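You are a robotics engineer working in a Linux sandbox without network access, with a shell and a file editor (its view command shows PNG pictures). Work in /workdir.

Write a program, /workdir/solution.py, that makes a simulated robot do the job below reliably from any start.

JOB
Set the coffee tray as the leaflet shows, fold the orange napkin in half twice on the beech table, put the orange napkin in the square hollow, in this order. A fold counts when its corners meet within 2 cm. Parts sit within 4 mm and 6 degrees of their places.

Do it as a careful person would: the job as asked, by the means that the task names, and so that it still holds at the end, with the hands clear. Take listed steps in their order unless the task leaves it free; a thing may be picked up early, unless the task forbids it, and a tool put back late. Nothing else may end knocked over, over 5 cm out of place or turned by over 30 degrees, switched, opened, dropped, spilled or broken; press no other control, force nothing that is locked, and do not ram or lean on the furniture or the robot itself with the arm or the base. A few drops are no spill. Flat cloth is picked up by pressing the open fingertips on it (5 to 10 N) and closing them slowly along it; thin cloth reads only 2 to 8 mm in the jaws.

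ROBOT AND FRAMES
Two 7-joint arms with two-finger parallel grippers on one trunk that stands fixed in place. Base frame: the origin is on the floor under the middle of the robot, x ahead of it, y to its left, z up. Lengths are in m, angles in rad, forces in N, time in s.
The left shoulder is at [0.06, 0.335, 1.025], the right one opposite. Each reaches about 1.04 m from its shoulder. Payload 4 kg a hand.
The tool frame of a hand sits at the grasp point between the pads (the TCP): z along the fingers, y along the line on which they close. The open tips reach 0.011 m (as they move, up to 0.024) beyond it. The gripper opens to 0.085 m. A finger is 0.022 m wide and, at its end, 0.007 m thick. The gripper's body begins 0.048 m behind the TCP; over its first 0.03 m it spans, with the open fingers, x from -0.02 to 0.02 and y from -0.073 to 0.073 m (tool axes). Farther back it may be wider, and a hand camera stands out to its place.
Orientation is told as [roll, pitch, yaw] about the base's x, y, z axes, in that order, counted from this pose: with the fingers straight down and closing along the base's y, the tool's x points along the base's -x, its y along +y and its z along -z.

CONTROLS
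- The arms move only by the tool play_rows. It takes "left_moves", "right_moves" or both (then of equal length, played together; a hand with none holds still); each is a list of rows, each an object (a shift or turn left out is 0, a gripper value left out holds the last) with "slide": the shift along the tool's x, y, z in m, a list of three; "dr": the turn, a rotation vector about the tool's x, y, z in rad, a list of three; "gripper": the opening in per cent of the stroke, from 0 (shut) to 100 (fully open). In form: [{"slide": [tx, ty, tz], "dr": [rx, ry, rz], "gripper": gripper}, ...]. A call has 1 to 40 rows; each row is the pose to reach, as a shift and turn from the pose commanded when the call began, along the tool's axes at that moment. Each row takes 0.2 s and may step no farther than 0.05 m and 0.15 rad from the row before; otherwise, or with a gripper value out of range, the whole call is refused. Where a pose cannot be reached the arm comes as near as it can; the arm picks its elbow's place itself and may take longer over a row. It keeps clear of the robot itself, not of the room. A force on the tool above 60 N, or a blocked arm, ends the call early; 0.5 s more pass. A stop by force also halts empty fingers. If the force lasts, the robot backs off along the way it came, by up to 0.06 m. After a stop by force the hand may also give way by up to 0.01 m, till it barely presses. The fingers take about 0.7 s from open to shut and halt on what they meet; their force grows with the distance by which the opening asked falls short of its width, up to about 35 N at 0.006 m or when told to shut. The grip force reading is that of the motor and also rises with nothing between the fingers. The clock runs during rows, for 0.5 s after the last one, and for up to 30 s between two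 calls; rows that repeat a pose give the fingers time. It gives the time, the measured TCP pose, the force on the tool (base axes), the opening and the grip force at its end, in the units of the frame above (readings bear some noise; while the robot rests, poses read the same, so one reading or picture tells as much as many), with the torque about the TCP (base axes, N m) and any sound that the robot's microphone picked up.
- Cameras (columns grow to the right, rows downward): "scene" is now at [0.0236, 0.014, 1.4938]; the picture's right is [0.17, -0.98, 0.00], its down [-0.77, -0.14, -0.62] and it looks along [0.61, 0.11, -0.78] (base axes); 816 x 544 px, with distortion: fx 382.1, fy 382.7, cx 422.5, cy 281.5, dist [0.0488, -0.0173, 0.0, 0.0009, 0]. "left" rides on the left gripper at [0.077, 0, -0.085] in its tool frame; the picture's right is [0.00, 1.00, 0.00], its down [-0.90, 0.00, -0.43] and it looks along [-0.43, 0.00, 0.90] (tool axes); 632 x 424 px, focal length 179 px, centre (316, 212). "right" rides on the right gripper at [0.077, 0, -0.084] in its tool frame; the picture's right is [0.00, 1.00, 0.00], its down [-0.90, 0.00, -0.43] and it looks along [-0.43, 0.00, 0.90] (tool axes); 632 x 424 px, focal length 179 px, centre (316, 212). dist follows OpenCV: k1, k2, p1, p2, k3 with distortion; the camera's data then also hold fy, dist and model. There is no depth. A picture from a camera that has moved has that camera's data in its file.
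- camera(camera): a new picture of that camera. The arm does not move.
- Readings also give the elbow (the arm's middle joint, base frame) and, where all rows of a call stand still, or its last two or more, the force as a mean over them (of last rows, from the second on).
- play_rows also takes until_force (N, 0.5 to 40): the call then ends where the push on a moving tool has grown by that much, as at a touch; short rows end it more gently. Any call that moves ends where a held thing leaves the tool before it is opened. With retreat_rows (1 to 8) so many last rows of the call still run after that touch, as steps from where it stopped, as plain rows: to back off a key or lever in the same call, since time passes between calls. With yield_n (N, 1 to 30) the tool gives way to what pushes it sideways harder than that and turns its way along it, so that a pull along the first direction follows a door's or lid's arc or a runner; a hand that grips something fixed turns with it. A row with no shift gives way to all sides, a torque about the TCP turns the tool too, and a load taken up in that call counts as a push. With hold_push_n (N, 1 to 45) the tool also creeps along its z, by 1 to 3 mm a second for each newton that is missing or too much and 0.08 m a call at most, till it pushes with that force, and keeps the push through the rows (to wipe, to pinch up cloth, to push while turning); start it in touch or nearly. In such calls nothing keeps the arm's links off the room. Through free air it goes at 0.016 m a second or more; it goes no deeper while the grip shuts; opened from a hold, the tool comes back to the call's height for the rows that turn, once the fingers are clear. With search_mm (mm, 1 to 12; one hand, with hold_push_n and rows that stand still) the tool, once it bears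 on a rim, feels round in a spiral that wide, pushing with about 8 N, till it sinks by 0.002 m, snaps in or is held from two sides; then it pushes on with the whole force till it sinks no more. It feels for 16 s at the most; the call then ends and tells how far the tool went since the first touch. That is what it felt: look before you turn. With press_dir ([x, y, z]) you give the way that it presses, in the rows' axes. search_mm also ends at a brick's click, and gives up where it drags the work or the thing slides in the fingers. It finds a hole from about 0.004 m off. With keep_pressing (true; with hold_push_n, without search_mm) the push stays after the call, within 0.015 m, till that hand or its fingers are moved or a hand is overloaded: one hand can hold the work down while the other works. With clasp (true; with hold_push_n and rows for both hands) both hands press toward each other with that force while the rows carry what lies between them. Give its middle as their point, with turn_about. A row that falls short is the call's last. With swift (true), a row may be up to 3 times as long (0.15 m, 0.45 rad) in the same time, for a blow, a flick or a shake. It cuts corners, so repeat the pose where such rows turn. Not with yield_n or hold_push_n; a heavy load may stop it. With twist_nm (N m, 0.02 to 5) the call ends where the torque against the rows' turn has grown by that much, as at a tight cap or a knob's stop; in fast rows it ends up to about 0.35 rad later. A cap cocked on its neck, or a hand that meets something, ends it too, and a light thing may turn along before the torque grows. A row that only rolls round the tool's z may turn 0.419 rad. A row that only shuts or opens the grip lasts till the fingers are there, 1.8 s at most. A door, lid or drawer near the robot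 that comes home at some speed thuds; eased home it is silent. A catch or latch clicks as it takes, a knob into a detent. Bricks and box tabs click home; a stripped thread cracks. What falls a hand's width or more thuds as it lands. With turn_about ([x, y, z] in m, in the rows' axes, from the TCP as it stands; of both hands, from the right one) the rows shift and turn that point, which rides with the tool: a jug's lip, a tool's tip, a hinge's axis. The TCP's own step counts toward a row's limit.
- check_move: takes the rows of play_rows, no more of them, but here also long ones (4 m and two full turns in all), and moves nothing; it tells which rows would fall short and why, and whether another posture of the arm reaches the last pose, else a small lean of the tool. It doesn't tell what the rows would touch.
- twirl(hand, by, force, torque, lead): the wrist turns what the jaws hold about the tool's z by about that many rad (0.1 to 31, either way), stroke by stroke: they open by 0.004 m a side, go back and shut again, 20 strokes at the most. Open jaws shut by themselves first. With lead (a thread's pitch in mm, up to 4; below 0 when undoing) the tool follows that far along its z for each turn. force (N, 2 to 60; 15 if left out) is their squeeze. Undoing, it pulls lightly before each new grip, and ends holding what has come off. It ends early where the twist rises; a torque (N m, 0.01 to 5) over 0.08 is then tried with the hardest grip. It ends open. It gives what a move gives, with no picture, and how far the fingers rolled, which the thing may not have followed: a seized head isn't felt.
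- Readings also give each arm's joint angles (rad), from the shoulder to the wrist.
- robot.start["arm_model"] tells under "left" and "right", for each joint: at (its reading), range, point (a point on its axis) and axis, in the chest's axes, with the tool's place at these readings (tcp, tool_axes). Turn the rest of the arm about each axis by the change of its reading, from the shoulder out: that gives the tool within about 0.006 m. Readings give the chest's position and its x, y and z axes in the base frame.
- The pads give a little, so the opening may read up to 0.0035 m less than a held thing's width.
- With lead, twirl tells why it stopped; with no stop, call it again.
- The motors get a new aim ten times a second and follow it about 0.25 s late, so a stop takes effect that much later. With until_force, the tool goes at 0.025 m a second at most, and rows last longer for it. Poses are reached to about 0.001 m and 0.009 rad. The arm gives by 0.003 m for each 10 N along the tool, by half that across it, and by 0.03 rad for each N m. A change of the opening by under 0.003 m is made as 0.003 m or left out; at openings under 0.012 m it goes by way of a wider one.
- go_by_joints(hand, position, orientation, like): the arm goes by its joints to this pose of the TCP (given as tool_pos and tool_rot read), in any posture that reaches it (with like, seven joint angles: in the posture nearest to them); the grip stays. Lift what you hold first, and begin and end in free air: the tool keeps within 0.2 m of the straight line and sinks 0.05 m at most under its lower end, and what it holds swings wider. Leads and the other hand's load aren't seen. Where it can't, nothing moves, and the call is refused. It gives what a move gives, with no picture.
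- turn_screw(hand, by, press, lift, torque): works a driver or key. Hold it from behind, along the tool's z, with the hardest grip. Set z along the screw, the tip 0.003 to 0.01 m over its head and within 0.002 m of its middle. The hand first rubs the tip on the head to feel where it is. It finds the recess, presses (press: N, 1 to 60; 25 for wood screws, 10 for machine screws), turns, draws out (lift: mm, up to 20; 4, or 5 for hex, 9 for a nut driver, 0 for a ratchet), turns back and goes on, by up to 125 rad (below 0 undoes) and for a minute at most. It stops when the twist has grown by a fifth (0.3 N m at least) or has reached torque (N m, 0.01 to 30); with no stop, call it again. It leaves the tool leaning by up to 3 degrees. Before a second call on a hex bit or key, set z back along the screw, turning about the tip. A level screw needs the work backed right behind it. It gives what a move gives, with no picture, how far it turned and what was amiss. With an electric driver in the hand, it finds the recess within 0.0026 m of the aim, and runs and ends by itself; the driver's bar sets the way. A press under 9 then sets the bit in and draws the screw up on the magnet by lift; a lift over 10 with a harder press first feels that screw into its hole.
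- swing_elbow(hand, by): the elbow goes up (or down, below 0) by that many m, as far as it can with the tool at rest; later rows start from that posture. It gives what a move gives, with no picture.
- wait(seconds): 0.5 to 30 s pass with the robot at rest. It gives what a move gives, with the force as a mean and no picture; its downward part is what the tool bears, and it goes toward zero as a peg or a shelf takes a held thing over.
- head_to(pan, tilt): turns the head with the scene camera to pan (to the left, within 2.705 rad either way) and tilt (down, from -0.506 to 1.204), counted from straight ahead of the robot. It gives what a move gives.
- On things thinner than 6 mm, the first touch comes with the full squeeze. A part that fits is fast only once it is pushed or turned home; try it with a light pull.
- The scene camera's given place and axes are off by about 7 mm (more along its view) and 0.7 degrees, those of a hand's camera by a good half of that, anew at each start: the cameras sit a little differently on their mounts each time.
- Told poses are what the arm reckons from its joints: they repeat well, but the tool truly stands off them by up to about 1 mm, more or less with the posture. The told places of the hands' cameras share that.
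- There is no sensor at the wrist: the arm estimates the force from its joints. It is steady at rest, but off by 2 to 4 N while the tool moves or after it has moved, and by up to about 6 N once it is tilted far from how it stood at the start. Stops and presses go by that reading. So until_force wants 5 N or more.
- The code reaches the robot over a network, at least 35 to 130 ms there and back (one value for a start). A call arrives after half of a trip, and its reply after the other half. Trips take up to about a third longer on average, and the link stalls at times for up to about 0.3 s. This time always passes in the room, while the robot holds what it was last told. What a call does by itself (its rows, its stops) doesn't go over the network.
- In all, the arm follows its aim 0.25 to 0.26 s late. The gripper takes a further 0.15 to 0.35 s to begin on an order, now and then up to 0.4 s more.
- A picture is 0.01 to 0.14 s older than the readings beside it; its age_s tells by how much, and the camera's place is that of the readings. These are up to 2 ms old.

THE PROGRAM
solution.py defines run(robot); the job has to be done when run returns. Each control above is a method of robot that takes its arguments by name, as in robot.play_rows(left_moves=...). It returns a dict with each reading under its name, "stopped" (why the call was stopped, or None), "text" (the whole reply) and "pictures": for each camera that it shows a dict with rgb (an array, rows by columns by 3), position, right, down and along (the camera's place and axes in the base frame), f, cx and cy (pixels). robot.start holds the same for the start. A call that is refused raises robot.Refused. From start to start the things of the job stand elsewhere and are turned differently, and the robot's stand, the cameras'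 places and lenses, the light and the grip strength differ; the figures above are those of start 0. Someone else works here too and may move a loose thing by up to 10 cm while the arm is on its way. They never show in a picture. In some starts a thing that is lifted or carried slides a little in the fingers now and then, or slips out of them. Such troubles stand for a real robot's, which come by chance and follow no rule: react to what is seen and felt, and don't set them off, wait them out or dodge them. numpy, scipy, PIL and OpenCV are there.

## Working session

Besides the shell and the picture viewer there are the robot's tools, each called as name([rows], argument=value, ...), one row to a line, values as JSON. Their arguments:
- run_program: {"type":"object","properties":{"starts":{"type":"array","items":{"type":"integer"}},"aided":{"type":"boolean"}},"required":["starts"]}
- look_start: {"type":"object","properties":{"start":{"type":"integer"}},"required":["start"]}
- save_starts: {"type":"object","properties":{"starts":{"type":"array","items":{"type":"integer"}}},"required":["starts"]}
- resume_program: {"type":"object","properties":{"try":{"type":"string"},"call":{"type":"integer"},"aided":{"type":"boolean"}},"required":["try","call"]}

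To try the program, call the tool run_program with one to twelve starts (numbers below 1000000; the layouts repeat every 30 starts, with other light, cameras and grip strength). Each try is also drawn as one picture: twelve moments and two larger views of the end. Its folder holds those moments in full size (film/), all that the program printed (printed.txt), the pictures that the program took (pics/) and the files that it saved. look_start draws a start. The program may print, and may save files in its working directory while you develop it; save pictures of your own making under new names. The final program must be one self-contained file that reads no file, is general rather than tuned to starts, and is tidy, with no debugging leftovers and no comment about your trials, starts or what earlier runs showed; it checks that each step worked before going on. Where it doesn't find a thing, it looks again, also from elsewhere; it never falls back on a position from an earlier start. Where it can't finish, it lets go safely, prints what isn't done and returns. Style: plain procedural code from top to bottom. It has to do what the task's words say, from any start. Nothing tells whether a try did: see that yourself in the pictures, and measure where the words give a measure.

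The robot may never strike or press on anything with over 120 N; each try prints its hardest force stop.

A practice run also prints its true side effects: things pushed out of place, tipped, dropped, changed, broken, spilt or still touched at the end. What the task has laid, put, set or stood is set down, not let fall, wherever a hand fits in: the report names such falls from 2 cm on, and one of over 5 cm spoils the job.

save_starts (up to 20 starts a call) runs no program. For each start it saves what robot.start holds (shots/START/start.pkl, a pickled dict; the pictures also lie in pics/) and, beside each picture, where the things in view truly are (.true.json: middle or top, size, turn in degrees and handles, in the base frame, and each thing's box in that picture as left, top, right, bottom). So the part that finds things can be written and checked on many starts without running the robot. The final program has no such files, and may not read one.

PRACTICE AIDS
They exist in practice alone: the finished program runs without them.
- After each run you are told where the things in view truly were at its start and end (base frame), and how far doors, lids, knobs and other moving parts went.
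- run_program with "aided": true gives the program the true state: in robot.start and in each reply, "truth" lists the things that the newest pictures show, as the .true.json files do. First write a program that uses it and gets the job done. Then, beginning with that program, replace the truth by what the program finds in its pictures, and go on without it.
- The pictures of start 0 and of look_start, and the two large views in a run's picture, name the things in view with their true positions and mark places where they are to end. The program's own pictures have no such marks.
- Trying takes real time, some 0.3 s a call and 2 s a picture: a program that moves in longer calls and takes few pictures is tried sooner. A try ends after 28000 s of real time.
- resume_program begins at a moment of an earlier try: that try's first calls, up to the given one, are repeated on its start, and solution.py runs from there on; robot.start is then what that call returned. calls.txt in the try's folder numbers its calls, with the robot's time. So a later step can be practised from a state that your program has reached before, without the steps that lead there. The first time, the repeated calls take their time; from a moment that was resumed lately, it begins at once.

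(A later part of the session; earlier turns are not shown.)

```bash
cd /workdir && cat src/c_parts.py
```

```text
# ---------------------------------------------------------------- getting about

TRAVEL_HEIGHT = 0.145
# The hands keep to the front half of the table, clear of the leaflet.
WORK_DEPTH = 0.38


def rest_pose(hand):
    return at_height(shoulder(hand) + 0.46 * direction(0.35 * SIDE[hand]), 0.26), tool_axes(0.0, 0.2)


def route(hand, position, axes):
    """The way to a pose over all that stands on the table."""
    here, turned = pose(hand)
    return [(at_height(here, max(here[2], TRAVEL_HEIGHT)), turned),
            (at_height(position, max(position[2], TRAVEL_HEIGHT)), axes), (position, axes)]


def make_room(hand, point):
    """Send the other hand to its rest if it is near where this one is to work."""
    other = OTHER[hand]
    here = pose(other)[0]
    if (here[1] - point[1]) * SIDE[other] < 0.36 and np.linalg.norm(here - rest_pose(other)[0]) > 0.02:
        move({other: route(other, *rest_pose(other))})


def travel(hand, position, axes):
    make_room(hand, position)
    if np.linalg.norm(pose(hand)[0] - position) > 0.002 or np.abs(pose(hand)[1] - axes).max() > 0.02:
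        rise, *rest = route(hand, position, axes)
        if rise[0][2] > pose(hand)[0][2] + 0.01:
            move({hand: [rise]})
        move({hand: rest}, opening=STROKE)


def nearer_hand(point):
    return min(HANDS, key=lambda hand: np.linalg.norm(point - shoulder(hand)))


def look_at(point, distance=0.3, hand=None):
    hand = hand or nearer_hand(point)
    travel(hand, *view_pose(hand, point, distance))
    return look(hand)


def survey():
    """Find the table, learn how the hand cameras sit, and find the trays, the napkin and the parts."""
    robot = world["robot"]
    pan, tilt = robot.start["head pan, tilt"]
    for offset in (0.0, 0.6, -0.6, 1.2, -1.2):
        world["now"] = robot.head_to(pan=pan + offset, tilt=tilt)
        if find_table(prepared(snapshot("scene"))):
            break
    else:
        return False
    shots = {hand: [] for hand in HANDS}
    targets = {hand: np.array([0.18, 0.26 * SIDE[hand], 0.0]) for hand in HANDS}
    sense = {hand: np.sign(winding(hand)) for hand in HANDS}
    for distance in (0.3, 0.35):
        for heading, tilt in ((2.7, 0.1), (1.9, 0.45), (1.1, 0.0), (0.2, 0.2), (-0.6, 0.45)):
            move({hand: [view_pose(hand, target, distance, bearing(hand, target) + sense[hand] * heading, tilt)]
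                  for hand, target in targets.items()}, opening=STROKE)
            for hand in HANDS:
                shots[hand].append(snapshot(hand))
        mounts = {hand: find_mount(shots[hand]) for hand in HANDS}
        if all(sure for _, sure in mounts.values()):
            break
    world["mount"] = {hand: mounts[hand][0] for hand in HANDS}
    views = {hand: [prepared(remounted(shot, world["mount"][hand])) for shot in shots[hand][-4:]] for hand in HANDS}
    world["table tint"] = {hand: table_tint(views[hand]) for hand in HANDS}
    settle_table(views["left"] + views["right"])
    return take_stock(views["left"][1:] + views["right"][1:])


def take_stock(views):
    """Find the trays, the napkin and the loose parts; look again, also from elsewhere, for what is missing."""
    for x, y in ((0.2, 0.25), (0.12, 0.2), (0.3, 0.36), (None, None)):
        if views and find_tray(views, "tray") and find_tray(views, "blue tray"):
            find_heap(views)
            for name in [name for name in SECTIONS if name not in world["set"]]:
                place, score = find_part(views, name)
                if score > 0.33:
                    world[name] = place
            return True
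        if x is not None:
            views = [look_at(np.array([x, y * SIDE[hand], 0.0])) for hand in HANDS]
    return False


def peek_position(target, axes, height):
    """Where the TCP is at this height when its camera sees the target past what the fingers hold."""
    start = target - 0.066 * axes[:, 0]
    return start + (height - start[2]) / axes[2, 2] * axes[:, 2]


def two_looks(hand, target, axes):
    """Two close views of a place, from side by side."""
    views = []
    for side in (-0.045, 0.045):
        position = peek_position(target, axes, TRAVEL_HEIGHT) + side * axes[:, 1]
        travel(hand, position, within_reach(hand, position, axes))
        views.append(look(hand))
    return views


def search_for(name, near):
    """Look for a part near a place, then all over the table, and see from close by how it lies."""
    world.pop(name, None)
    places = grid([0.12, 0.33], [-0.4, -0.15, 0.1, 0.35], [0.0]).reshape(-1, 3)
    for point in [at_height(near, 0.0)] + sorted(places, key=lambda place: np.linalg.norm(place - near)):
        views = [look_at(point, 0.27)]
        place, score = find_fallen(views, name, [seat(name), *likely_spots(views, name, 3)])
        if score > 0.3:
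            middle = placed(place, part_middle(name))
            hand = nearer_hand(middle)
            views = two_looks(hand, middle, view_pose(hand, middle, 0.22)[1])
            place, score = find_fallen(views, name, [seat(name), at_height(middle, ground_height(middle))])
            if score > 0.33:
                world[name] = place
                return True
    return False


# ---------------------------------------------------------------- setting the tray

# Where an upright part is held: height on its axis, how far the fingertips go past that, and its width there.
HOLDS = {"holder": (0.029, 0.013, 0.057), "cup": (0.038, 0.007, 0.047), "dome": (0.032, 0.006, 0.014),
         "tumbler": (0.062, 0.018, 0.05), "dish": (0.026, 0.011, 0.059), "sweet": (0.014, 0.005, 0.038),
         "lid": (0.027, 0.008, 0.016)}
JAW_ROOM = 0.015


def hold_of(name):
    if world[name][1][2, 2] > 0.8:
        return HOLDS[name]
    return 1.2 * part_middle(name)[2], 0.006, 2 * SECTIONS[name][:, 0].max()


def obstacles(*but):
    """Points on the tops of the table, the trays, the heaped napkin and the parts."""
    ground = table_grid(0.008, 0.0).reshape(-1, 3)
    ground[:, 2] = ground_height(ground)
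    rim = placed(world["blue tray"], rectangle(BLUE_TRAY_SIZE - 0.004)[0] + 0.014 * UP)
    parts = [placed(world[name], SURFACES[name]) for name in SECTIONS if name in world and name not in but]
    return np.vstack([ground, rim, world["heap"], *parts])


def around(point, cloud):
    return cloud[np.linalg.norm(cloud - point, axis=1) < 0.25]


def clearance(position, axes, opening, cloud, enough=0.01):
    """The least gap between the gripper and the points, up to what is enough."""
    local = (cloud - position) @ axes
    boxes = gripper_boxes(opening)
    local = local[((local > boxes.min((0, 1)) - enough) & (local < boxes.max((0, 1)) + enough)).all(1), None]
    return np.maximum(boxes[:, 0] - local, local - boxes[:, 1]).max(-1).min(initial=enough)


def merit_of(hand, position, axes, opening, cloud):
    """How good a pose is to work in: in reach, clear of things, little twisted and leaning away from the shoulder."""
    ahead = direction(bearing(hand, position))
    twist = pose_numbers(hand, position, axes)[6] - bearing(hand, position)
    if abs(twist) > 2.7 or not all(reaches(hand, at_height(position, z), axes) for z in (position[2], TRAVEL_HEIGHT)):
        return -np.inf
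    gap, lean = clearance(position, axes, opening, cloud), at_height(axes[:, 2], 0.0)
    awry = np.linalg.norm(lean) * (np.linalg.norm(lean) - lean @ ahead)
    return 400 * min(gap, 0.004) + 100 * gap - 0.1 * twist ** 2 - 3 * awry


def grasp(name, place, axes):
    """The TCP's position for holding the part at this place, and the part's place in the tool frame."""
    height, depth, span = hold_of(name)
    position = placed(place, height * UP) - (tip_length(span) - depth) * axes[:, 2]
    return position, ((place[0] - position) @ axes, axes.T @ place[1])


def put_position(name, held, spot, axes):
    """The TCP's position at which the held part touches down on the spot."""
    return resting(name, spot, axes @ held[1])[0] - axes @ held[0]


def plan_carry(hand, name, goal):
    """How the hand best takes a level part to the goal: (hand, goal, axes to pick, axes to put), and its merit."""
    cloud = obstacles(name, SEATS[name][0])
    spots = world[name][0], goal + 0.016 * UP * (name == "sweet")
    clouds, plans = [around(spot, cloud) for spot in spots], []
    for tilt in np.arange(0.0, 0.75, 0.07):
        ends = []
        for spot, near in zip(spots, clouds):
            choices = [tool_axes(bearing(hand, spot) + twist, tilt) for twist in np.arange(-1.6, 2.1, 0.1)]
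            ends.append(best_of((axes, merit_of(hand, grasp(name, (spot, LEVEL), axes)[0], axes,
                                                HOLDS[name][2] + JAW_ROOM, near)) for axes in choices))
        plans.append(((hand, goal, ends[0][0], ends[1][0]), ends[0][1] + ends[1][1] - 0.5 * tilt - 4 * tilt ** 2))
    return best_of(plans)


def plan_righting(hand, name, goal):
    """Like plan_carry, for a tilted or fallen part that is to be set down as nearly upright as can be."""
    cloud, opening, axis = obstacles(name), hold_of(name)[2] + JAW_ROOM, world[name][1][:, 2]
    near, picks = around(world[name][0], cloud) - 0.002 * UP, []
    for offset, tilt, side in itertools.product(np.arange(-0.8, 0.9, 0.4), np.arange(0.05, 1.1, 0.125), (-1, 1)):
        along = tool_axes(bearing(hand, world[name][0]) + offset, tilt)[:, 2]
        across = side * unit(np.cross(along, axis))
        axes = np.column_stack([np.cross(across, along), across, along])
        merit = merit_of(hand, grasp(name, world[name], axes)[0], axes, opening, near)
        picks.append((axes, merit - 2 * np.arccos(-along @ axis) - tilt ** 2 + 0.3 * side))
    pick_axes, pick_merit = best_of(picks)
    held = grasp(name, world[name], pick_axes)[1]
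    needed = np.arctan2(held[1][0, 2], -held[1][2, 2])
    near, puts = around(goal, cloud) - 0.004 * UP, []
    for most, heading in itertools.product((0.65, 0.8, 0.95, 1.1), np.arange(0, 2 * np.pi, 0.2)):
        axes = tool_axes(heading, np.clip(needed, -most, most))
        merit = merit_of(hand, put_position(name, held, goal, axes), axes, opening, near)
        puts.append((axes, merit - 3 * max(abs(needed) - most, 0.0)))
    put_axes, put_merit = best_of(puts)
    return (hand, goal, pick_axes, put_axes), pick_merit + put_merit


def relay_spot(name):
    """A free and flat place, off the table's edge, that both hands reach well."""
    spots = grid(np.arange(0.1, 0.3, 0.015), np.arange(-0.4, 0.4, 0.015), [0.0]).reshape(-1, 3)
    spots[:, 2] = ground_height(spots)
    cloud, merits = obstacles(name), []
    for spot in spots:
        gaps = np.linalg.norm((cloud - spot)[:, :2], axis=1) - np.clip(cloud[:, 2], 0.01, 0.03)
        room = gaps[np.abs(cloud[:, 2] - spot[2]) > 0.002].min()
        strain = np.clip([np.linalg.norm(spot - shoulder(hand)) for hand in HANDS], 0.76, 0.9).sum()
        merits.append(10 * min(room, 0.04) - strain - 0.2 * np.linalg.norm(spot - [0.2, -0.1, 0.0]))
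    return spots[np.argmax(merits)]


def holds(hand):
    return abs(width(hand) - world["grip view"]["opening"]) < 0.004


def has_slid(name, view):
    """Whether the held part's edges have left the places that they had in the picture when it was gripped."""
    before = world["grip view"]
    place = placed(before["tool"], world["held"][0]), before["tool"][1] @ world["held"][1]
    points, tangents = part_outline(name, (before["position"] - place[0]) @ place[1])
    outline = placed(place, points), tangents @ place[1].T
    edges, normals, clear = nearest_edges(before, *outline, 3)
    now, _, found = nearest_edges({**view, "position": before["position"], "axes": before["axes"]}, *outline, 3)
    clear &= edge_strength(before, edges, normals) > 0.03
    world["score"] = (clear & found & (np.linalg.norm(now - edges, axis=1) < 1.1)).sum() / clear.sum()
    return (clear & found & (np.linalg.norm(now - edges, axis=1) < 1.1)).sum() < 0.5 * clear.sum()


def pick(hand, name, axes):
    """Look at the part from close by and grip it, unless it has been moved. Tells whether it is held."""
    top = at_height(placed(world[name], part_middle(name)), placed(world[name], SURFACES[name])[:, 2].max())
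    upright = axes if axes[2, 2] < -0.85 else tool_axes(pose_numbers(hand, top, axes)[6], 0.5, bearing(hand, top))
    position = peek_position(top, upright, max(top[2] + 0.06, 0.115))
    travel(hand, position, within_reach(hand, position, upright))
    place, score = find_part([look(hand)], name)
    if score < 0.3 or np.linalg.norm(place[0] - world[name][0]) > 0.008:
        return False
    world[name] = place
    span = hold_of(name)[2]
    position = grasp(name, place, axes)[0]
    move({hand: [(at_height(position, pose(hand)[0][2]), axes), (at_height(position, top[2] + 0.035), axes)]},
         opening=span + JAW_ROOM)
    move({hand: [(position, axes)]}, speed=0.05, until_force=10)
    if np.linalg.norm(pose(hand)[0] - position) < 0.007:
        grip([hand], np.linspace(span + JAW_ROOM, span - 0.01, 4))
    if abs(width(hand) - span + 0.001) > 0.005:
        let_go(hand, span + JAW_ROOM)
        return False
    world["grip view"] = look(hand)
    position, axes = pose(hand)
    world["held"] = (place[0] - position) @ axes * [1, 0, 1], axes.T @ place[1]
    return True


def let_go(hand, opening):
    grip([hand], np.linspace(width(hand), opening, 4)[1:])
    shift([hand], max(TRAVEL_HEIGHT - pose(hand)[0][2], 0.04) * UP, speed=0.12)


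def low_way(hand, start, goal, cloud, room):
    """The shares and places of a short way that goes round what is tall and keeps off the table's edge."""
    shares = np.linspace(0, 1, int(np.linalg.norm(goal - start) / 0.02) + 3)[:, None]
    bulge = np.sqrt(shares * (1 - shares)) * np.cross(UP, goal - start)
    tall = cKDTree(np.vstack([cloud[cloud[:, 2] > 0.02], shoulder(hand)])[:, :2])
    ways = []
    for first, last in itertools.product(np.arange(-8, 9) / 4, repeat=2):
        way = start + shares * (goal - start) + (first + shares * (last - first)) * bulge
        toll = 1 + 12 * (tall.query(way[:, :2])[0] < room) + 30 * ((way[:, 0] < 0.075) | (way[:, 0] > WORK_DEPTH))
        toll += 15 * (np.linalg.norm(way - shoulder(hand), axis=1) > 0.86)
        ways.append((way, -np.linalg.norm(np.diff(way, axis=0), axis=1) @ (toll[1:] + toll[:-1])))
    return zip(shares, best_of(ways)[0])


def carry(hand, name, goal, axes):
    """Bring the TCP over the goal, with the held part no higher than need be. Tells whether it is still held."""
    height, depth, span = HOLDS[name]
    margin = SECTIONS[name][:, 1].max() - height + depth
    cloud, radius = obstacles(name), SECTIONS[name][:, 0].max()
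    first, last = pose_numbers(hand, *pose(hand), winding(hand)), pose_numbers(hand, goal, axes)
    way = []
    for share, position in low_way(hand, first[:3], goal, cloud, radius + 0.02):
        turned = within_reach(hand, position, numbers_pose(first + share * (last - first))[1])
        body = position + placed(world["held"], SURFACES[name]) @ turned.T
        near = around(position, cloud)
        ground = near[cKDTree(body[:, :2]).query(near[:, :2])[0] < 0.007, 2].max(initial=0.0)
        position[2] += ground + np.clip(margin, 0.012, 0.023) - body[:, 2].min()
        while clearance(position, turned, span, near) < 0.006:
            position[2] += 0.004
        way.append((position, turned))
    heights = maximum_filter([position[2] for position, _ in way], 3)
    heights[[0, -1]] = np.maximum(heights[[0, -1]], [first[2], goal[2]])
    way = [(at_height(position, z), turned) for (position, turned), z in zip(way, heights)]
    return not move({hand: way[:1] + way}, speed=0.2) and holds(hand)


def see_tray(views):
    """Measure the coffee tray anew; what has been set on it goes along."""
    place, share = fit_outline(views, tray_outline, world["tray"], SLIDE_AND_SPIN, (5, 3, 2, 1.5))
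    if share < 0.4:
        turned = [(world["tray"][0], turn(angle * UP) @ world["tray"][1]) for angle in np.arange(-0.15, 0.16, 0.03)]
        place, _ = best_of(best_shift(views[0], lambda eye: [column[::4] for column in tray_outline(eye)],
                                      place, 0.1, 0.0025) for place in turned)
        place, share = fit_outline(views, tray_outline, place, SLIDE_AND_SPIN, (5, 3, 2, 1.5))
    world["score"] = share
    if share > 0.35:
        world["tray"] = place
        for name, foot in world["set"].items():
            world[name] = placed(place, foot), LEVEL
    return share > 0.35


def see_seat(view, name):
    base = SEATS[name][0]
    if not see_tray([view]):
        return False
    if base != "tray":
        rim = SECTIONS[base][:, 1].max() - 0.012
        world[base], _ = fit_outline([view], lambda eye: part_outline(base, eye, rim), world[base], SLIDE, (2, 1.5))
    return True


def lower(hand, position, axes, sink):
    """Lower the hand to a position, slowly over the last stretch. Tells how far short of it something stopped it."""
    over = at_height(position, pose(hand)[0][2]), axes
    move({hand: [over, over]}, speed=0.1)
    if over[0][2] < position[2] + sink + 0.008 or not move({hand: [(position + (sink + 0.005) * UP, axes)]},
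                                                           speed=0.05, until_force=8):
        move({hand: [(position, axes)]}, speed=0.01, until_force=7)
    return pose(hand)[0][2] - position[2]


def put_in_seat(hand, name, axes):
    """Look at the seat past the held part and lower the part into it, trying beside it if it meets a rim."""
    sink = SEATS[name][2]
    height = put_position(name, world["held"], seat(name), axes)[2] + sink + 0.015
    if not carry(hand, name, peek_position(seat(name) + sink * UP, axes, height), axes):
        return False
    view = look(hand)
    if not see_seat(view, name) or has_slid(name, view):
        return False
    # The fingers don't fit into the dish, so the sweet is let go when they are just over its rim.
    fingertips = HOLDS[name][0] - HOLDS[name][1] - 0.01 * abs(axes[2, 0])
    spare = max(sink - fingertips, 0.0) * (name == "sweet")
    position = put_position(name, world["held"], seat(name) + spare * UP, axes)
    if carry(hand, name, position, axes):
        for offset in np.vstack([np.zeros(3), 0.0022 * ring(6)[[0, 3, 1, 4, 2, 5]]]):
            if lower(hand, position + offset, axes, sink - spare) < 0.0035:
                return holds(hand)
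            shift([hand], 0.006 * UP)
            if not holds(hand) or has_slid(name, look(hand)):
                break
    return False


def see_seated(hand, name, axes):
    """See from two sides how the part has come to sit."""
    views = two_looks(hand, seat(name) + 0.03 * UP, axes)
    see_tray(views)
    freedom, hidden = (SLIDE, -1.0) if name == "sweet" else (ANY_WAY, SEATS[name][2])
    world[name], score = settle_part(views, name, (seat(name), LEVEL), freedom, hidden)
    world["score"] = world[name][0] - seat(name), world[name][1][:2, 2], score
    if score < 0.25:
        del world[name]


def is_home(name):
    """Whether the part was last seen level in its seat; from then on it is known by its place on the tray."""
    offset = placed(world[name], 2 * part_middle(name)) - 2 * part_middle(name) - seat(name)
    if np.hypot(*offset[:2]) < 0.005 and abs(offset[2]) < 0.0045 and world[name][1][2, 2] > np.cos(0.1):
        world[name] = seat(name) + at_height(offset, 0.0) / 2, LEVEL
        world["set"][name] = (world[name][0] - world["tray"][0]) @ world["tray"][1]
    return name in world["set"]


def plan_move(name):
    """Straight to the seat if one hand can do that, else to a free spot between the hands."""
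    foot, axes = world[name]
    if axes[2, 2] < 0.997:
        spot = relay_spot(name)
        return best_of(plan_righting(hand, name, spot) for hand in HANDS)
    plan, merit = plan_carry(nearer_hand(seat(name)), name, seat(name))
    if merit > 3.5 or np.linalg.norm(foot - shoulder(plan[0])) < 0.8:
        if np.ptp(ground_height(foot + SECTIONS[name][1, 0] * ring(16))) == 0:
            return plan, merit
    return plan_carry(nearer_hand(foot), name, relay_spot(name))


def set_part(name):
    """Bring a part to its seat; find it again and stand it up if it gets away. Tells whether it sits there."""
    near = world["blue tray"][0]
    for _ in range(14):
        if name not in world and not search_for(name, near):
            return False
        if is_home(name):
            return True
        (hand, goal, pick_axes, put_axes), merit = plan_move(name)
        if merit == -np.inf:
            return False
        make_room(hand, goal)
        (near, lay), opening = world[name], hold_of(name)[2] + JAW_ROOM
        if not pick(hand, name, pick_axes):
            del world[name]
            continue
        if np.array_equal(goal, seat(name)):
            if put_in_seat(hand, name, put_axes):
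                let_go(hand, opening)
                see_seated(hand, name, put_axes)
                near = seat(name)
                continue
            goal = relay_spot(name)
        position = put_position(name, world["held"], goal - 0.001 * UP, put_axes)
        if holds(hand) and carry(hand, name, position, put_axes):
            lower(hand, position, put_axes, 0.002)
        world[name], near = (goal, LEVEL), pose(hand)[0]
        if not holds(hand) or lay[2, 2] < 0.9:
            del world[name]
        let_go(hand, opening)
    return False
```

```bash
cd /workdir && cat src/b_things.py src/w_run.py
```

```text
# ---------------------------------------------------------------- the things

TABLE_HEIGHT = 0.74
TABLE_SIZE = np.array([0.79, 1.19])
BLUE_TRAY_SIZE = np.array([0.25, 0.26])
TRAY_SIZE = np.array([0.3, 0.204])
TRAY_TOP = 0.016
HOLLOW_FLOOR = 0.008
SQUARE_MIDDLE = np.array([-0.048, 0.0, HOLLOW_FLOOR])
SQUARE_SIZE = np.array([0.188, 0.188])
# x, y and radius of the round hollows, in the coffee tray's frame.
HOLLOWS = {"holder": (0.0984, 0.066, 0.019), "tumbler": (0.0984, 0.004, 0.023), "dish": (0.0984, -0.0625, 0.027)}

# Ranges of log red/green, log green/blue and log brightness, counted from the table's own tint.
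TINTS = {"holder": ((0.35, 0.0, -1.5), (1.9, 0.75, 0.1)), "cup": ((-0.28, -0.4, -2.2), (-0.04, -0.07, 0.5)),
         "dome": ((0.14, -0.02, -0.55), (0.75, 0.45, 0.35)), "tumbler": ((-2.0, -0.5, -1.6), (-0.5, 0.3, 0.1)),
         "dish": ((0.05, 0.45, -1.5), (0.85, 1.9, 0.25)), "sweet": ((-0.08, -0.52, -0.5), (0.33, -0.17, 0.5)),
         "lid": ((-0.1, 0.33, -0.5), (0.24, 1.1, 0.4)), "blue tray": ((-0.65, -0.75, -1.6), (-0.24, -0.35, -0.1)),
         "tray": ((0.0, -0.25, -2.2), (0.35, 0.15, -0.35)), "napkin": ((0.22, 0.05, -0.6), (1.2, 1.0, 0.4)),
         "sheen": ((0.02, 0.17, 0.1), (1.2, 1.0, 0.7)), "table": ((-0.1, -0.13, -0.6), (0.15, 0.25, 0.5))}

# The parts in the leaflet's order. Each is round: its section is given as (radius, height) in mm.
SECTIONS = {
    "holder": [(0, 0), (17, 0), (17, 9), (23.5, 10), (26.7, 19), (28.5, 38), (25.5, 38), (24, 14), (0, 14)],
    "cup": [(0, 0), (20.5, 0), (22.5, 3), (23.5, 42), (20.3, 42), (19.3, 3), (0, 3)],
    "dome": [(0, 0), (18, 0), (18, 6), (24.8, 6), (23.5, 9.5), (20, 14.5), (14, 20), (5, 24), (3.5, 26), (6, 28.5),
             (7, 32), (6.5, 35.5), (3.5, 38), (0, 39)],
    "tumbler": [(0, 0), (21.3, 0), (25, 75), (22.5, 75), (19.5, 10.5), (0, 10.5)],
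    "dish": [(0, 0), (25, 0), (25, 9), (27.5, 12), (29.4, 34), (26, 34), (21, 9), (0, 9)],
    "sweet": [(0, 0), (19, 0), (19.2, 14.5), (17.5, 16), (0, 16)],
    "lid": [(0, 0), (24, 0), (24, 6), (29.3, 7), (29, 8.5), (18, 11.5), (4, 14), (4, 22), (8, 24), (8, 30), (5, 32),
            (0, 32)]}
SECTIONS = {name: np.array(section) / 1000 for name, section in SECTIONS.items()}
# The tilts at which a part that has fallen over can come to rest.
LYING_TILTS = {"holder": (1.1, 1.5, np.pi), "cup": (1.55, np.pi), "dome": (2.15,), "tumbler": (1.52, np.pi),
               "dish": (1.48, np.pi), "sweet": (1.57,), "lid": (2.35,)}
# What a part sits in, how high over that thing's foot, and how far it sinks in.
SEATS = {"holder": ("tray", HOLLOW_FLOOR, 0.008), "cup": ("holder", 0.014, 0.024), "dome": ("cup", 0.036, 0.006),
         "tumbler": ("tray", HOLLOW_FLOOR, 0.008), "dish": ("tray", HOLLOW_FLOOR, 0.008),
         "sweet": ("dish", 0.009, 0.025), "lid": ("dish", 0.028, 0.006)}
LEVEL = np.eye(3)
SLIDE = np.eye(6)[:2] * 0.01
SLIDE_AND_SPIN = np.eye(6)[[0, 1, 5]] * [[0.01], [0.01], [0.05]]
ANY_WAY = np.diag([0.01, 0.01, 0.01, 0.1, 0.1, 0.1])


def ring(count):
    return np.array([direction(angle) for angle in np.arange(count) * 2 * np.pi / count])


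def rectangle(size, step=0.006):
    """Points round a rectangle about the origin, with their tangents."""
    corners = np.array([[1, 1, 0], [-1, 1, 0], [-1, -1, 0], [1, -1, 0]]) * at_height(size, 0) / 2
    sides = [np.linspace(a, b, int(np.linalg.norm(b - a) / step) + 1)[1:-1]
             for a, b in zip(corners, np.roll(corners, -1, 0))]
    return np.vstack(sides), np.vstack([unit(np.gradient(side, axis=0)) for side in sides])


def placed(place, points):
    return place[0] + points @ place[1].T


def outside_by(place, size, points, middle=np.zeros(3)):
    """How far points lie outside a rectangle; below zero within it."""
    return (np.abs((points - placed(place, middle)) @ place[1])[..., :2] - size / 2).max(-1)


def tinted(view, name, points):
    """At each point: whether the view shows the thing's tint there, and whether it shows the point at all."""
    low, high = np.array(TINTS[name]) + world["table tint"][view["camera"]]
    pixels = project(view, points)
    seen = sample(view["free"], pixels)
    return seen * sample(cv2.inRange(view["tint"], low, high), pixels) / 255, seen


def tint_map(views, name, points):
    """The share of the views that show the thing's tint at each point; steep views count most."""
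    hits, total = 0.0, 1e-3
    for view in views:
        weight = unit(view["position"] - points)[..., 2] ** 4
        hit, seen = tinted(view, name, points)
        hits, total = hits + weight * hit, total + weight * seen
    return hits / total


def best_rectangle(evidence, points, size, angles, allowed=True):
    """The place of the rectangle that has most evidence inside and least around it, and its score."""
    step = points[1, 0, 0] - points[0, 0, 0]
    span = np.arange(-(half := int(np.linalg.norm(size) / 2 / step) + 6), half + 1) * step
    best = (-np.inf, None)
    for angle in angles:
        gap = outside_by((np.zeros(3), turn(angle * UP)), size, grid(span, span, [0.0])[:, :, 0]) / step
        inner, outer = (gap < 0) * (1 + 4.0 * (gap > -6)), 1.0 * ((gap > 0) & (gap < 6))
        scores = cv2.filter2D(evidence.astype(np.float32), -1, inner / inner.sum() - outer / outer.sum(),
                              borderType=cv2.BORDER_CONSTANT) * allowed
        if scores.max() > best[0]:
            best = scores.max(), (at_height(points.reshape(-1, 3)[scores.argmax()], 0), turn(angle * UP))
    return best[::-1]


def table_grid(step, z):
    return grid(np.arange(-0.04, 0.5, step), np.arange(-0.62, 0.62, step), [z])[:, :, 0]


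def set_frame(table, views=()):
    """Move the frame to the middle of the table's front edge, and the views with it."""
    middle, axes = table
    origin = middle - axes[:, 0] * TABLE_SIZE[0] / 2
    world["origin"], world["axes"] = world["origin"] + world["axes"] @ origin, world["axes"] @ axes
    for view in views:
        view["position"], view["axes"] = (view["position"] - origin) @ axes, axes.T @ view["axes"]


def find_table(view):
    """Look for the table from the head; it is brighter and yellower than the room."""
    points = grid(np.arange(-0.6, 1.7, 0.01), np.arange(-1.7, 1.7, 0.01), [0.0])[:, :, 0]
    tint = sample(view["tint"] - np.percentile(view["tint"], 25, (0, 1)), project(view, points))
    beech = np.clip(tint[..., 1] / 0.15 - 0.4, 0, 1) * np.clip(tint[..., 2] / 0.2, 0, 1)
    facing = np.arctan2(view["axes"][1, 2], view["axes"][0, 2])
    table, score = best_rectangle(beech, points, TABLE_SIZE, facing + np.radians(np.arange(-45, 46)))
    world["score"] = score
    if score > 0.2:
        set_frame(table)
    return score > 0.2


def settle_table(views):
    points = grid(np.arange(-0.1, 0.5, 0.004), np.arange(-0.7, 0.7, 0.004), [0.0])[:, :, 0]
    near = np.linalg.norm(points - [TABLE_SIZE[0] / 2, 0, 0], axis=-1) < 0.1
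    angles = np.radians(np.arange(-5, 5.1, 0.5))
    set_frame(best_rectangle(tint_map(views, "table", points), points, TABLE_SIZE, angles, near)[0], views)


def table_tint(views):
    tints = []
    for view in views:
        points = table_grid(0.01, 0.0)[6:, 4:-4].reshape(-1, 3)
        pixels = project(view, points[np.argsort(np.linalg.norm(points - view["position"], axis=1))[:2500]])
        tint = sample(view["tint"], pixels[sample(view["free"], pixels) > 0.99])
        if len(tint):
            tints.append(np.median(tint[tint[:, 2] > np.percentile(tint[:, 2], 90) - 0.3], 0))
    return np.median(tints, 0)


def tray_outline(eye):
    points, tangents = rectangle(TRAY_SIZE)
    facing = (np.cross(tangents, UP) * (eye - points)).sum(1) > 0
    square = rectangle(SQUARE_SIZE)
    pieces = [(points + TRAY_TOP * UP * ~facing[:, None], tangents),
              (square[0] + at_height(SQUARE_MIDDLE, TRAY_TOP), square[1])]
    pieces += [([x, y, TRAY_TOP] + radius * ring(48), np.cross(UP, ring(48)))
               for name, (x, y, radius) in HOLLOWS.items() if name not in world["set"]]
    return [np.vstack(column) for column in zip(*pieces)]


def clearest(views, point):
    """The view that sees what is around a point most steeply, and least hidden by the hand."""
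    around = point + 0.02 * UP + 0.03 * ring(12)
    return max(views, key=lambda view: unit(view["position"] - point)[2]
               * sample(view["free"], project(view, around)).mean())


def best_shift(view, outline, place, reach, step):
    """The place, shifted along the table, at which the outline lies best on edges, and its score."""
    span = np.arange(-reach, reach + step / 2, step)
    shifts = grid(span, span, [0.0]).reshape(-1, 3)
    points, tangents = outline((view["position"] - place[0]) @ place[1])
    scores = outline_score(view, placed(place, points) + shifts[:, None], tangents @ place[1].T)
    return (place[0] + shifts[scores.argmax()], place[1]), scores.max()


def best_of(choices):
    """Of (choice, score) pairs, the one with the highest score."""
    return max(choices, key=lambda choice: choice[1], default=(None, -np.inf))


def find_tray(views, name):
    """Look for the coffee tray or the blue tray all over the table."""
    size = TRAY_SIZE if name == "tray" else BLUE_TRAY_SIZE
    points = table_grid(0.003, 0.012)
    place, score = best_rectangle(tint_map(views, name, points), points, size, np.radians(np.arange(-44, 45, 2)))
    if name == "tray" and score > 0.4:
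        view = clearest(views, place[0])
        place, _ = best_of(best_shift(view, tray_outline, (place[0], turn(angle * UP) @ place[1]), 0.016, 0.002)
                           for angle in np.arange(-0.06, 0.061, 0.015))
        place, score = fit_outline([view], tray_outline, place, SLIDE_AND_SPIN)
    if score > 0.4:
        world[name] = place
    return score > 0.4


def find_heap(views):
    """Note the room that the crumpled napkin takes."""
    points = table_grid(0.006, 0.02)
    mask = cv2.morphologyEx((tint_map(views, "napkin", points) > 0.4).astype(np.uint8), cv2.MORPH_OPEN, np.ones((3, 3)))
    count, labels, stats, _ = cv2.connectedComponentsWithStats(cv2.dilate(mask, np.ones((5, 5))))
    if count > 1:
        world["heap"] = points[labels == 1 + stats[1:, cv2.CC_STAT_AREA].argmax()] + 0.04 * UP


def ground_height(points):
    """The height of what a part would stand on at these points."""
    return np.select([outside_by(world["tray"], SQUARE_SIZE, points, SQUARE_MIDDLE) < 0,
                      outside_by(world["tray"], TRAY_SIZE, points) < 0,
                      outside_by(world["blue tray"], BLUE_TRAY_SIZE, points) < 0], [HOLLOW_FLOOR, TRAY_TOP, 0.004])


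def seat(name):
    base, height, _ = SEATS[name]
    return placed(world[base], at_height(HOLLOWS[name], height) if base == "tray" else height * UP)


def part_outline(name, eye, above=-1.0):
    """The rims and the sides of a part that show from the eye, as points and tangents."""
    section = SECTIONS[name]
    steps = unit(np.diff(section, axis=0))
    normals = steps[:, ::-1] * [1, -1]
    away, toward, spokes = np.hypot(*eye[:2]), np.arctan2(eye[1], eye[0]), ring(48)
    offsets = normals[:, 1] * eye[2] - (normals * section[:-1]).sum(1)
    facing = normals[:, :1] * (spokes @ eye) + offsets[:, None] > 0
    points, tangents = [], []
    for i in range(1, len(steps)):
        shown = (facing[i - 1] != facing[i]) & (steps[i] @ normals[i - 1] < 0)
        shown |= facing[i - 1] & facing[i] & (steps[i] @ steps[i - 1] < 0.3)
        shown &= np.arange(48) % int(0.02 / section[i, 0] + 0.8) == 0
        points.append(section[i, 0] * spokes[shown] + section[i, 1] * UP)
        tangents.append(np.cross(UP, spokes[shown]))
        if abs(offsets[i]) < abs(normals[i, 0]) * away:
            count = int(np.linalg.norm(section[i + 1] - section[i]) / 0.005) + 1
            line = np.linspace(section[i], section[i + 1], 2 * count + 1)[1::2]
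            for sign in (-1, 1):
                plane = np.array([direction(toward + sign * np.arccos(-offsets[i] / normals[i, 0] / away)), UP])
                points.append(line @ plane)
                tangents.append(np.tile(steps[i] @ plane, (count, 1)))
    points, tangents = np.vstack(points), np.vstack(tangents)
    solid = cv2.fillPoly(np.zeros((400, 200), np.uint8), [np.round(section * 5000).astype(np.int32)], 1)
    rays = points[:, None] + np.arange(0.002, 0.07, 0.001)[:, None] * unit(eye - points)[:, None]
    cut = 5000 * np.stack([np.linalg.norm(rays[..., :2], axis=-1), rays[..., 2]], -1)
    shown = (sample(cv2.erode(solid, np.ones((3, 3), np.uint8)), cut).max(1) < 0.99) & (points[:, 2] > above)
    return points[shown], tangents[shown]


def part_middle(name):
    """The middle of a part's bulk, in its own frame."""
    section = SECTIONS[name]
    return section[section[:, 0] > 0.01, 1].max() / 2 * UP


def part_surface(name):
    """Points all over the outside of a part, in its own frame."""
    section = SECTIONS[name]
    levels = np.vstack([np.linspace(a, b, int(np.linalg.norm(b - a) / 0.008) + 2)
                        for a, b in zip(section, section[1:]) if b[1] > a[1]])
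    return np.vstack([radius * ring(int(1000 * radius) + 1) + z * UP for radius, z in np.unique(levels, axis=0)])


SURFACES = {name: part_surface(name) for name in SECTIONS}


def resting(name, spot, axes):
    """The place of a part that is turned this way, has its middle over the spot and touches down at its height."""
    return at_height(spot - axes @ part_middle(name), spot[2] - (SURFACES[name] @ axes[2]).min()), axes


def blob_score(views, name, middles):
    """How much more of the part's tint the views show at these places than around them."""
    radius = SECTIONS[name][:, 0].max()
    inner = np.vstack([0.3 * ring(5), 0.65 * ring(10)]) * radius
    outer = 1.25 * np.hypot(radius, part_middle(name)[2]) * ring(12)
    sums = np.zeros((2, 2, len(middles)))
    for view in views:
        sight = unit(middles - view["position"])
        across = unit(np.cross(sight, [1.0, 0.0, 0.0]))
        discs = np.stack([across, np.cross(sight, across), sight], 1)
        sums += [np.mean(tinted(view, name, middles[:, None] + pattern @ discs), -1) for pattern in (inner, outer)]
    return sums[0, 0] / np.maximum(sums[0, 1], 0.6) - 0.8 * sums[1, 0] / np.maximum(sums[1, 1], 0.1)


def settle_part(views, name, place, freedom=SLIDE, hidden=-1.0):
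    """The place near this one where the part's outline fits best, and how sure that is."""
    def outline(eye):
        return part_outline(name, eye, hidden)

    place, _ = best_shift(views[0], outline, place, 0.008, 0.001)
    place, share = fit_outline(views, outline, place, freedom, (3, 2, 1.5)[-1 - len(views):])
    return place, share * min(1.0, 2.5 * blob_score(views, name, placed(place, part_middle(name))[None])[0])


def likely_spots(views, name, count):
    """The spots on the table, apart from the other parts, that show most of the part's tint."""
    spots = table_grid(0.006, 0.0)[8:, 6:-6].reshape(-1, 3)
    spots[:, 2] = ground_height(spots)
    blobs = blob_score(views, name, spots + np.minimum(part_middle(name), 0.028))
    for other in (SECTIONS.keys() & world.keys()) - {name, SEATS[name][0]}:
        blobs[np.linalg.norm((spots - world[other][0])[:, :2], axis=1) < 0.03] = -1
    for _ in range(count):
        yield spots[blobs.argmax()]
        blobs[np.linalg.norm(spots - spots[blobs.argmax()], axis=1) < 0.015] = -1


def find_part(views, name):
    """Look for a part as it was last seen, then upright all over the table. Gives its place and how sure that is."""
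    found = [settle_part([clearest(views, world[name][0])], name, world[name])] if name in world else []
    if best_of(found)[1] < 0.6:
        found += [settle_part([clearest(views, spot)], name, (spot, LEVEL)) for spot in likely_spots(views, name, 8)]
    return best_of(found)


def shows_crumbs(views, place):
    """Whether the sweet shows the green crumbs of its top."""
    face = placed(place, part_middle("sweet")) + grid(*[np.arange(-0.012, 0.012, 0.001)] * 2, [0.008]).reshape(-1, 3)
    yellowness = [sample(view["tint"], project(view, face)) @ [-1, 1, 0] for view in views]
    return min(np.percentile(values, 95) - np.median(values) for values in yellowness) > 0.2


def find_fallen(views, name, spots):
    """Look for a part at these spots in all the ways in which it may lie. Gives its place and how sure that is."""
    found = []
    for spot in spots:
        steps = ground_height(spot + SECTIONS[name][1, 0] * ring(16))
        found.append(settle_part(views, name, (spot, LEVEL)))
        for tilt in LYING_TILTS[name] + (0.3,) * bool(np.ptp(steps) > 0):
            poses = [resting(name, spot, turn(tilt * hinge)) for hinge in ring(1 if tilt > 3 else 20)]
            place, _ = best_of(best_shift(views[0], lambda eye: part_outline(name, eye), place, 0.018, 0.002)
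                               for place in poses)
            place, score = settle_part(views, name, place, ANY_WAY)
            found.append((place, score - 0.12))
    place, score = best_of(found)
    if name == "sweet" and abs(place[1][2, 2]) > 0.7 and shows_crumbs(views, place) != (place[1][2, 2] > 0):
        place = placed(place, 2 * part_middle(name)), place[1] @ turn([np.pi, 0.0, 0.0])
    return place, score


def run(robot):
    world.clear()
    world.update(robot=robot, now=robot.start, axes=LEVEL, origin=TABLE_HEIGHT * UP, set={}, heap=np.zeros((0, 3)))
    survey()
    for name in SECTIONS:
        if not set_part(name):
            print("Not done:", name)
            return
```

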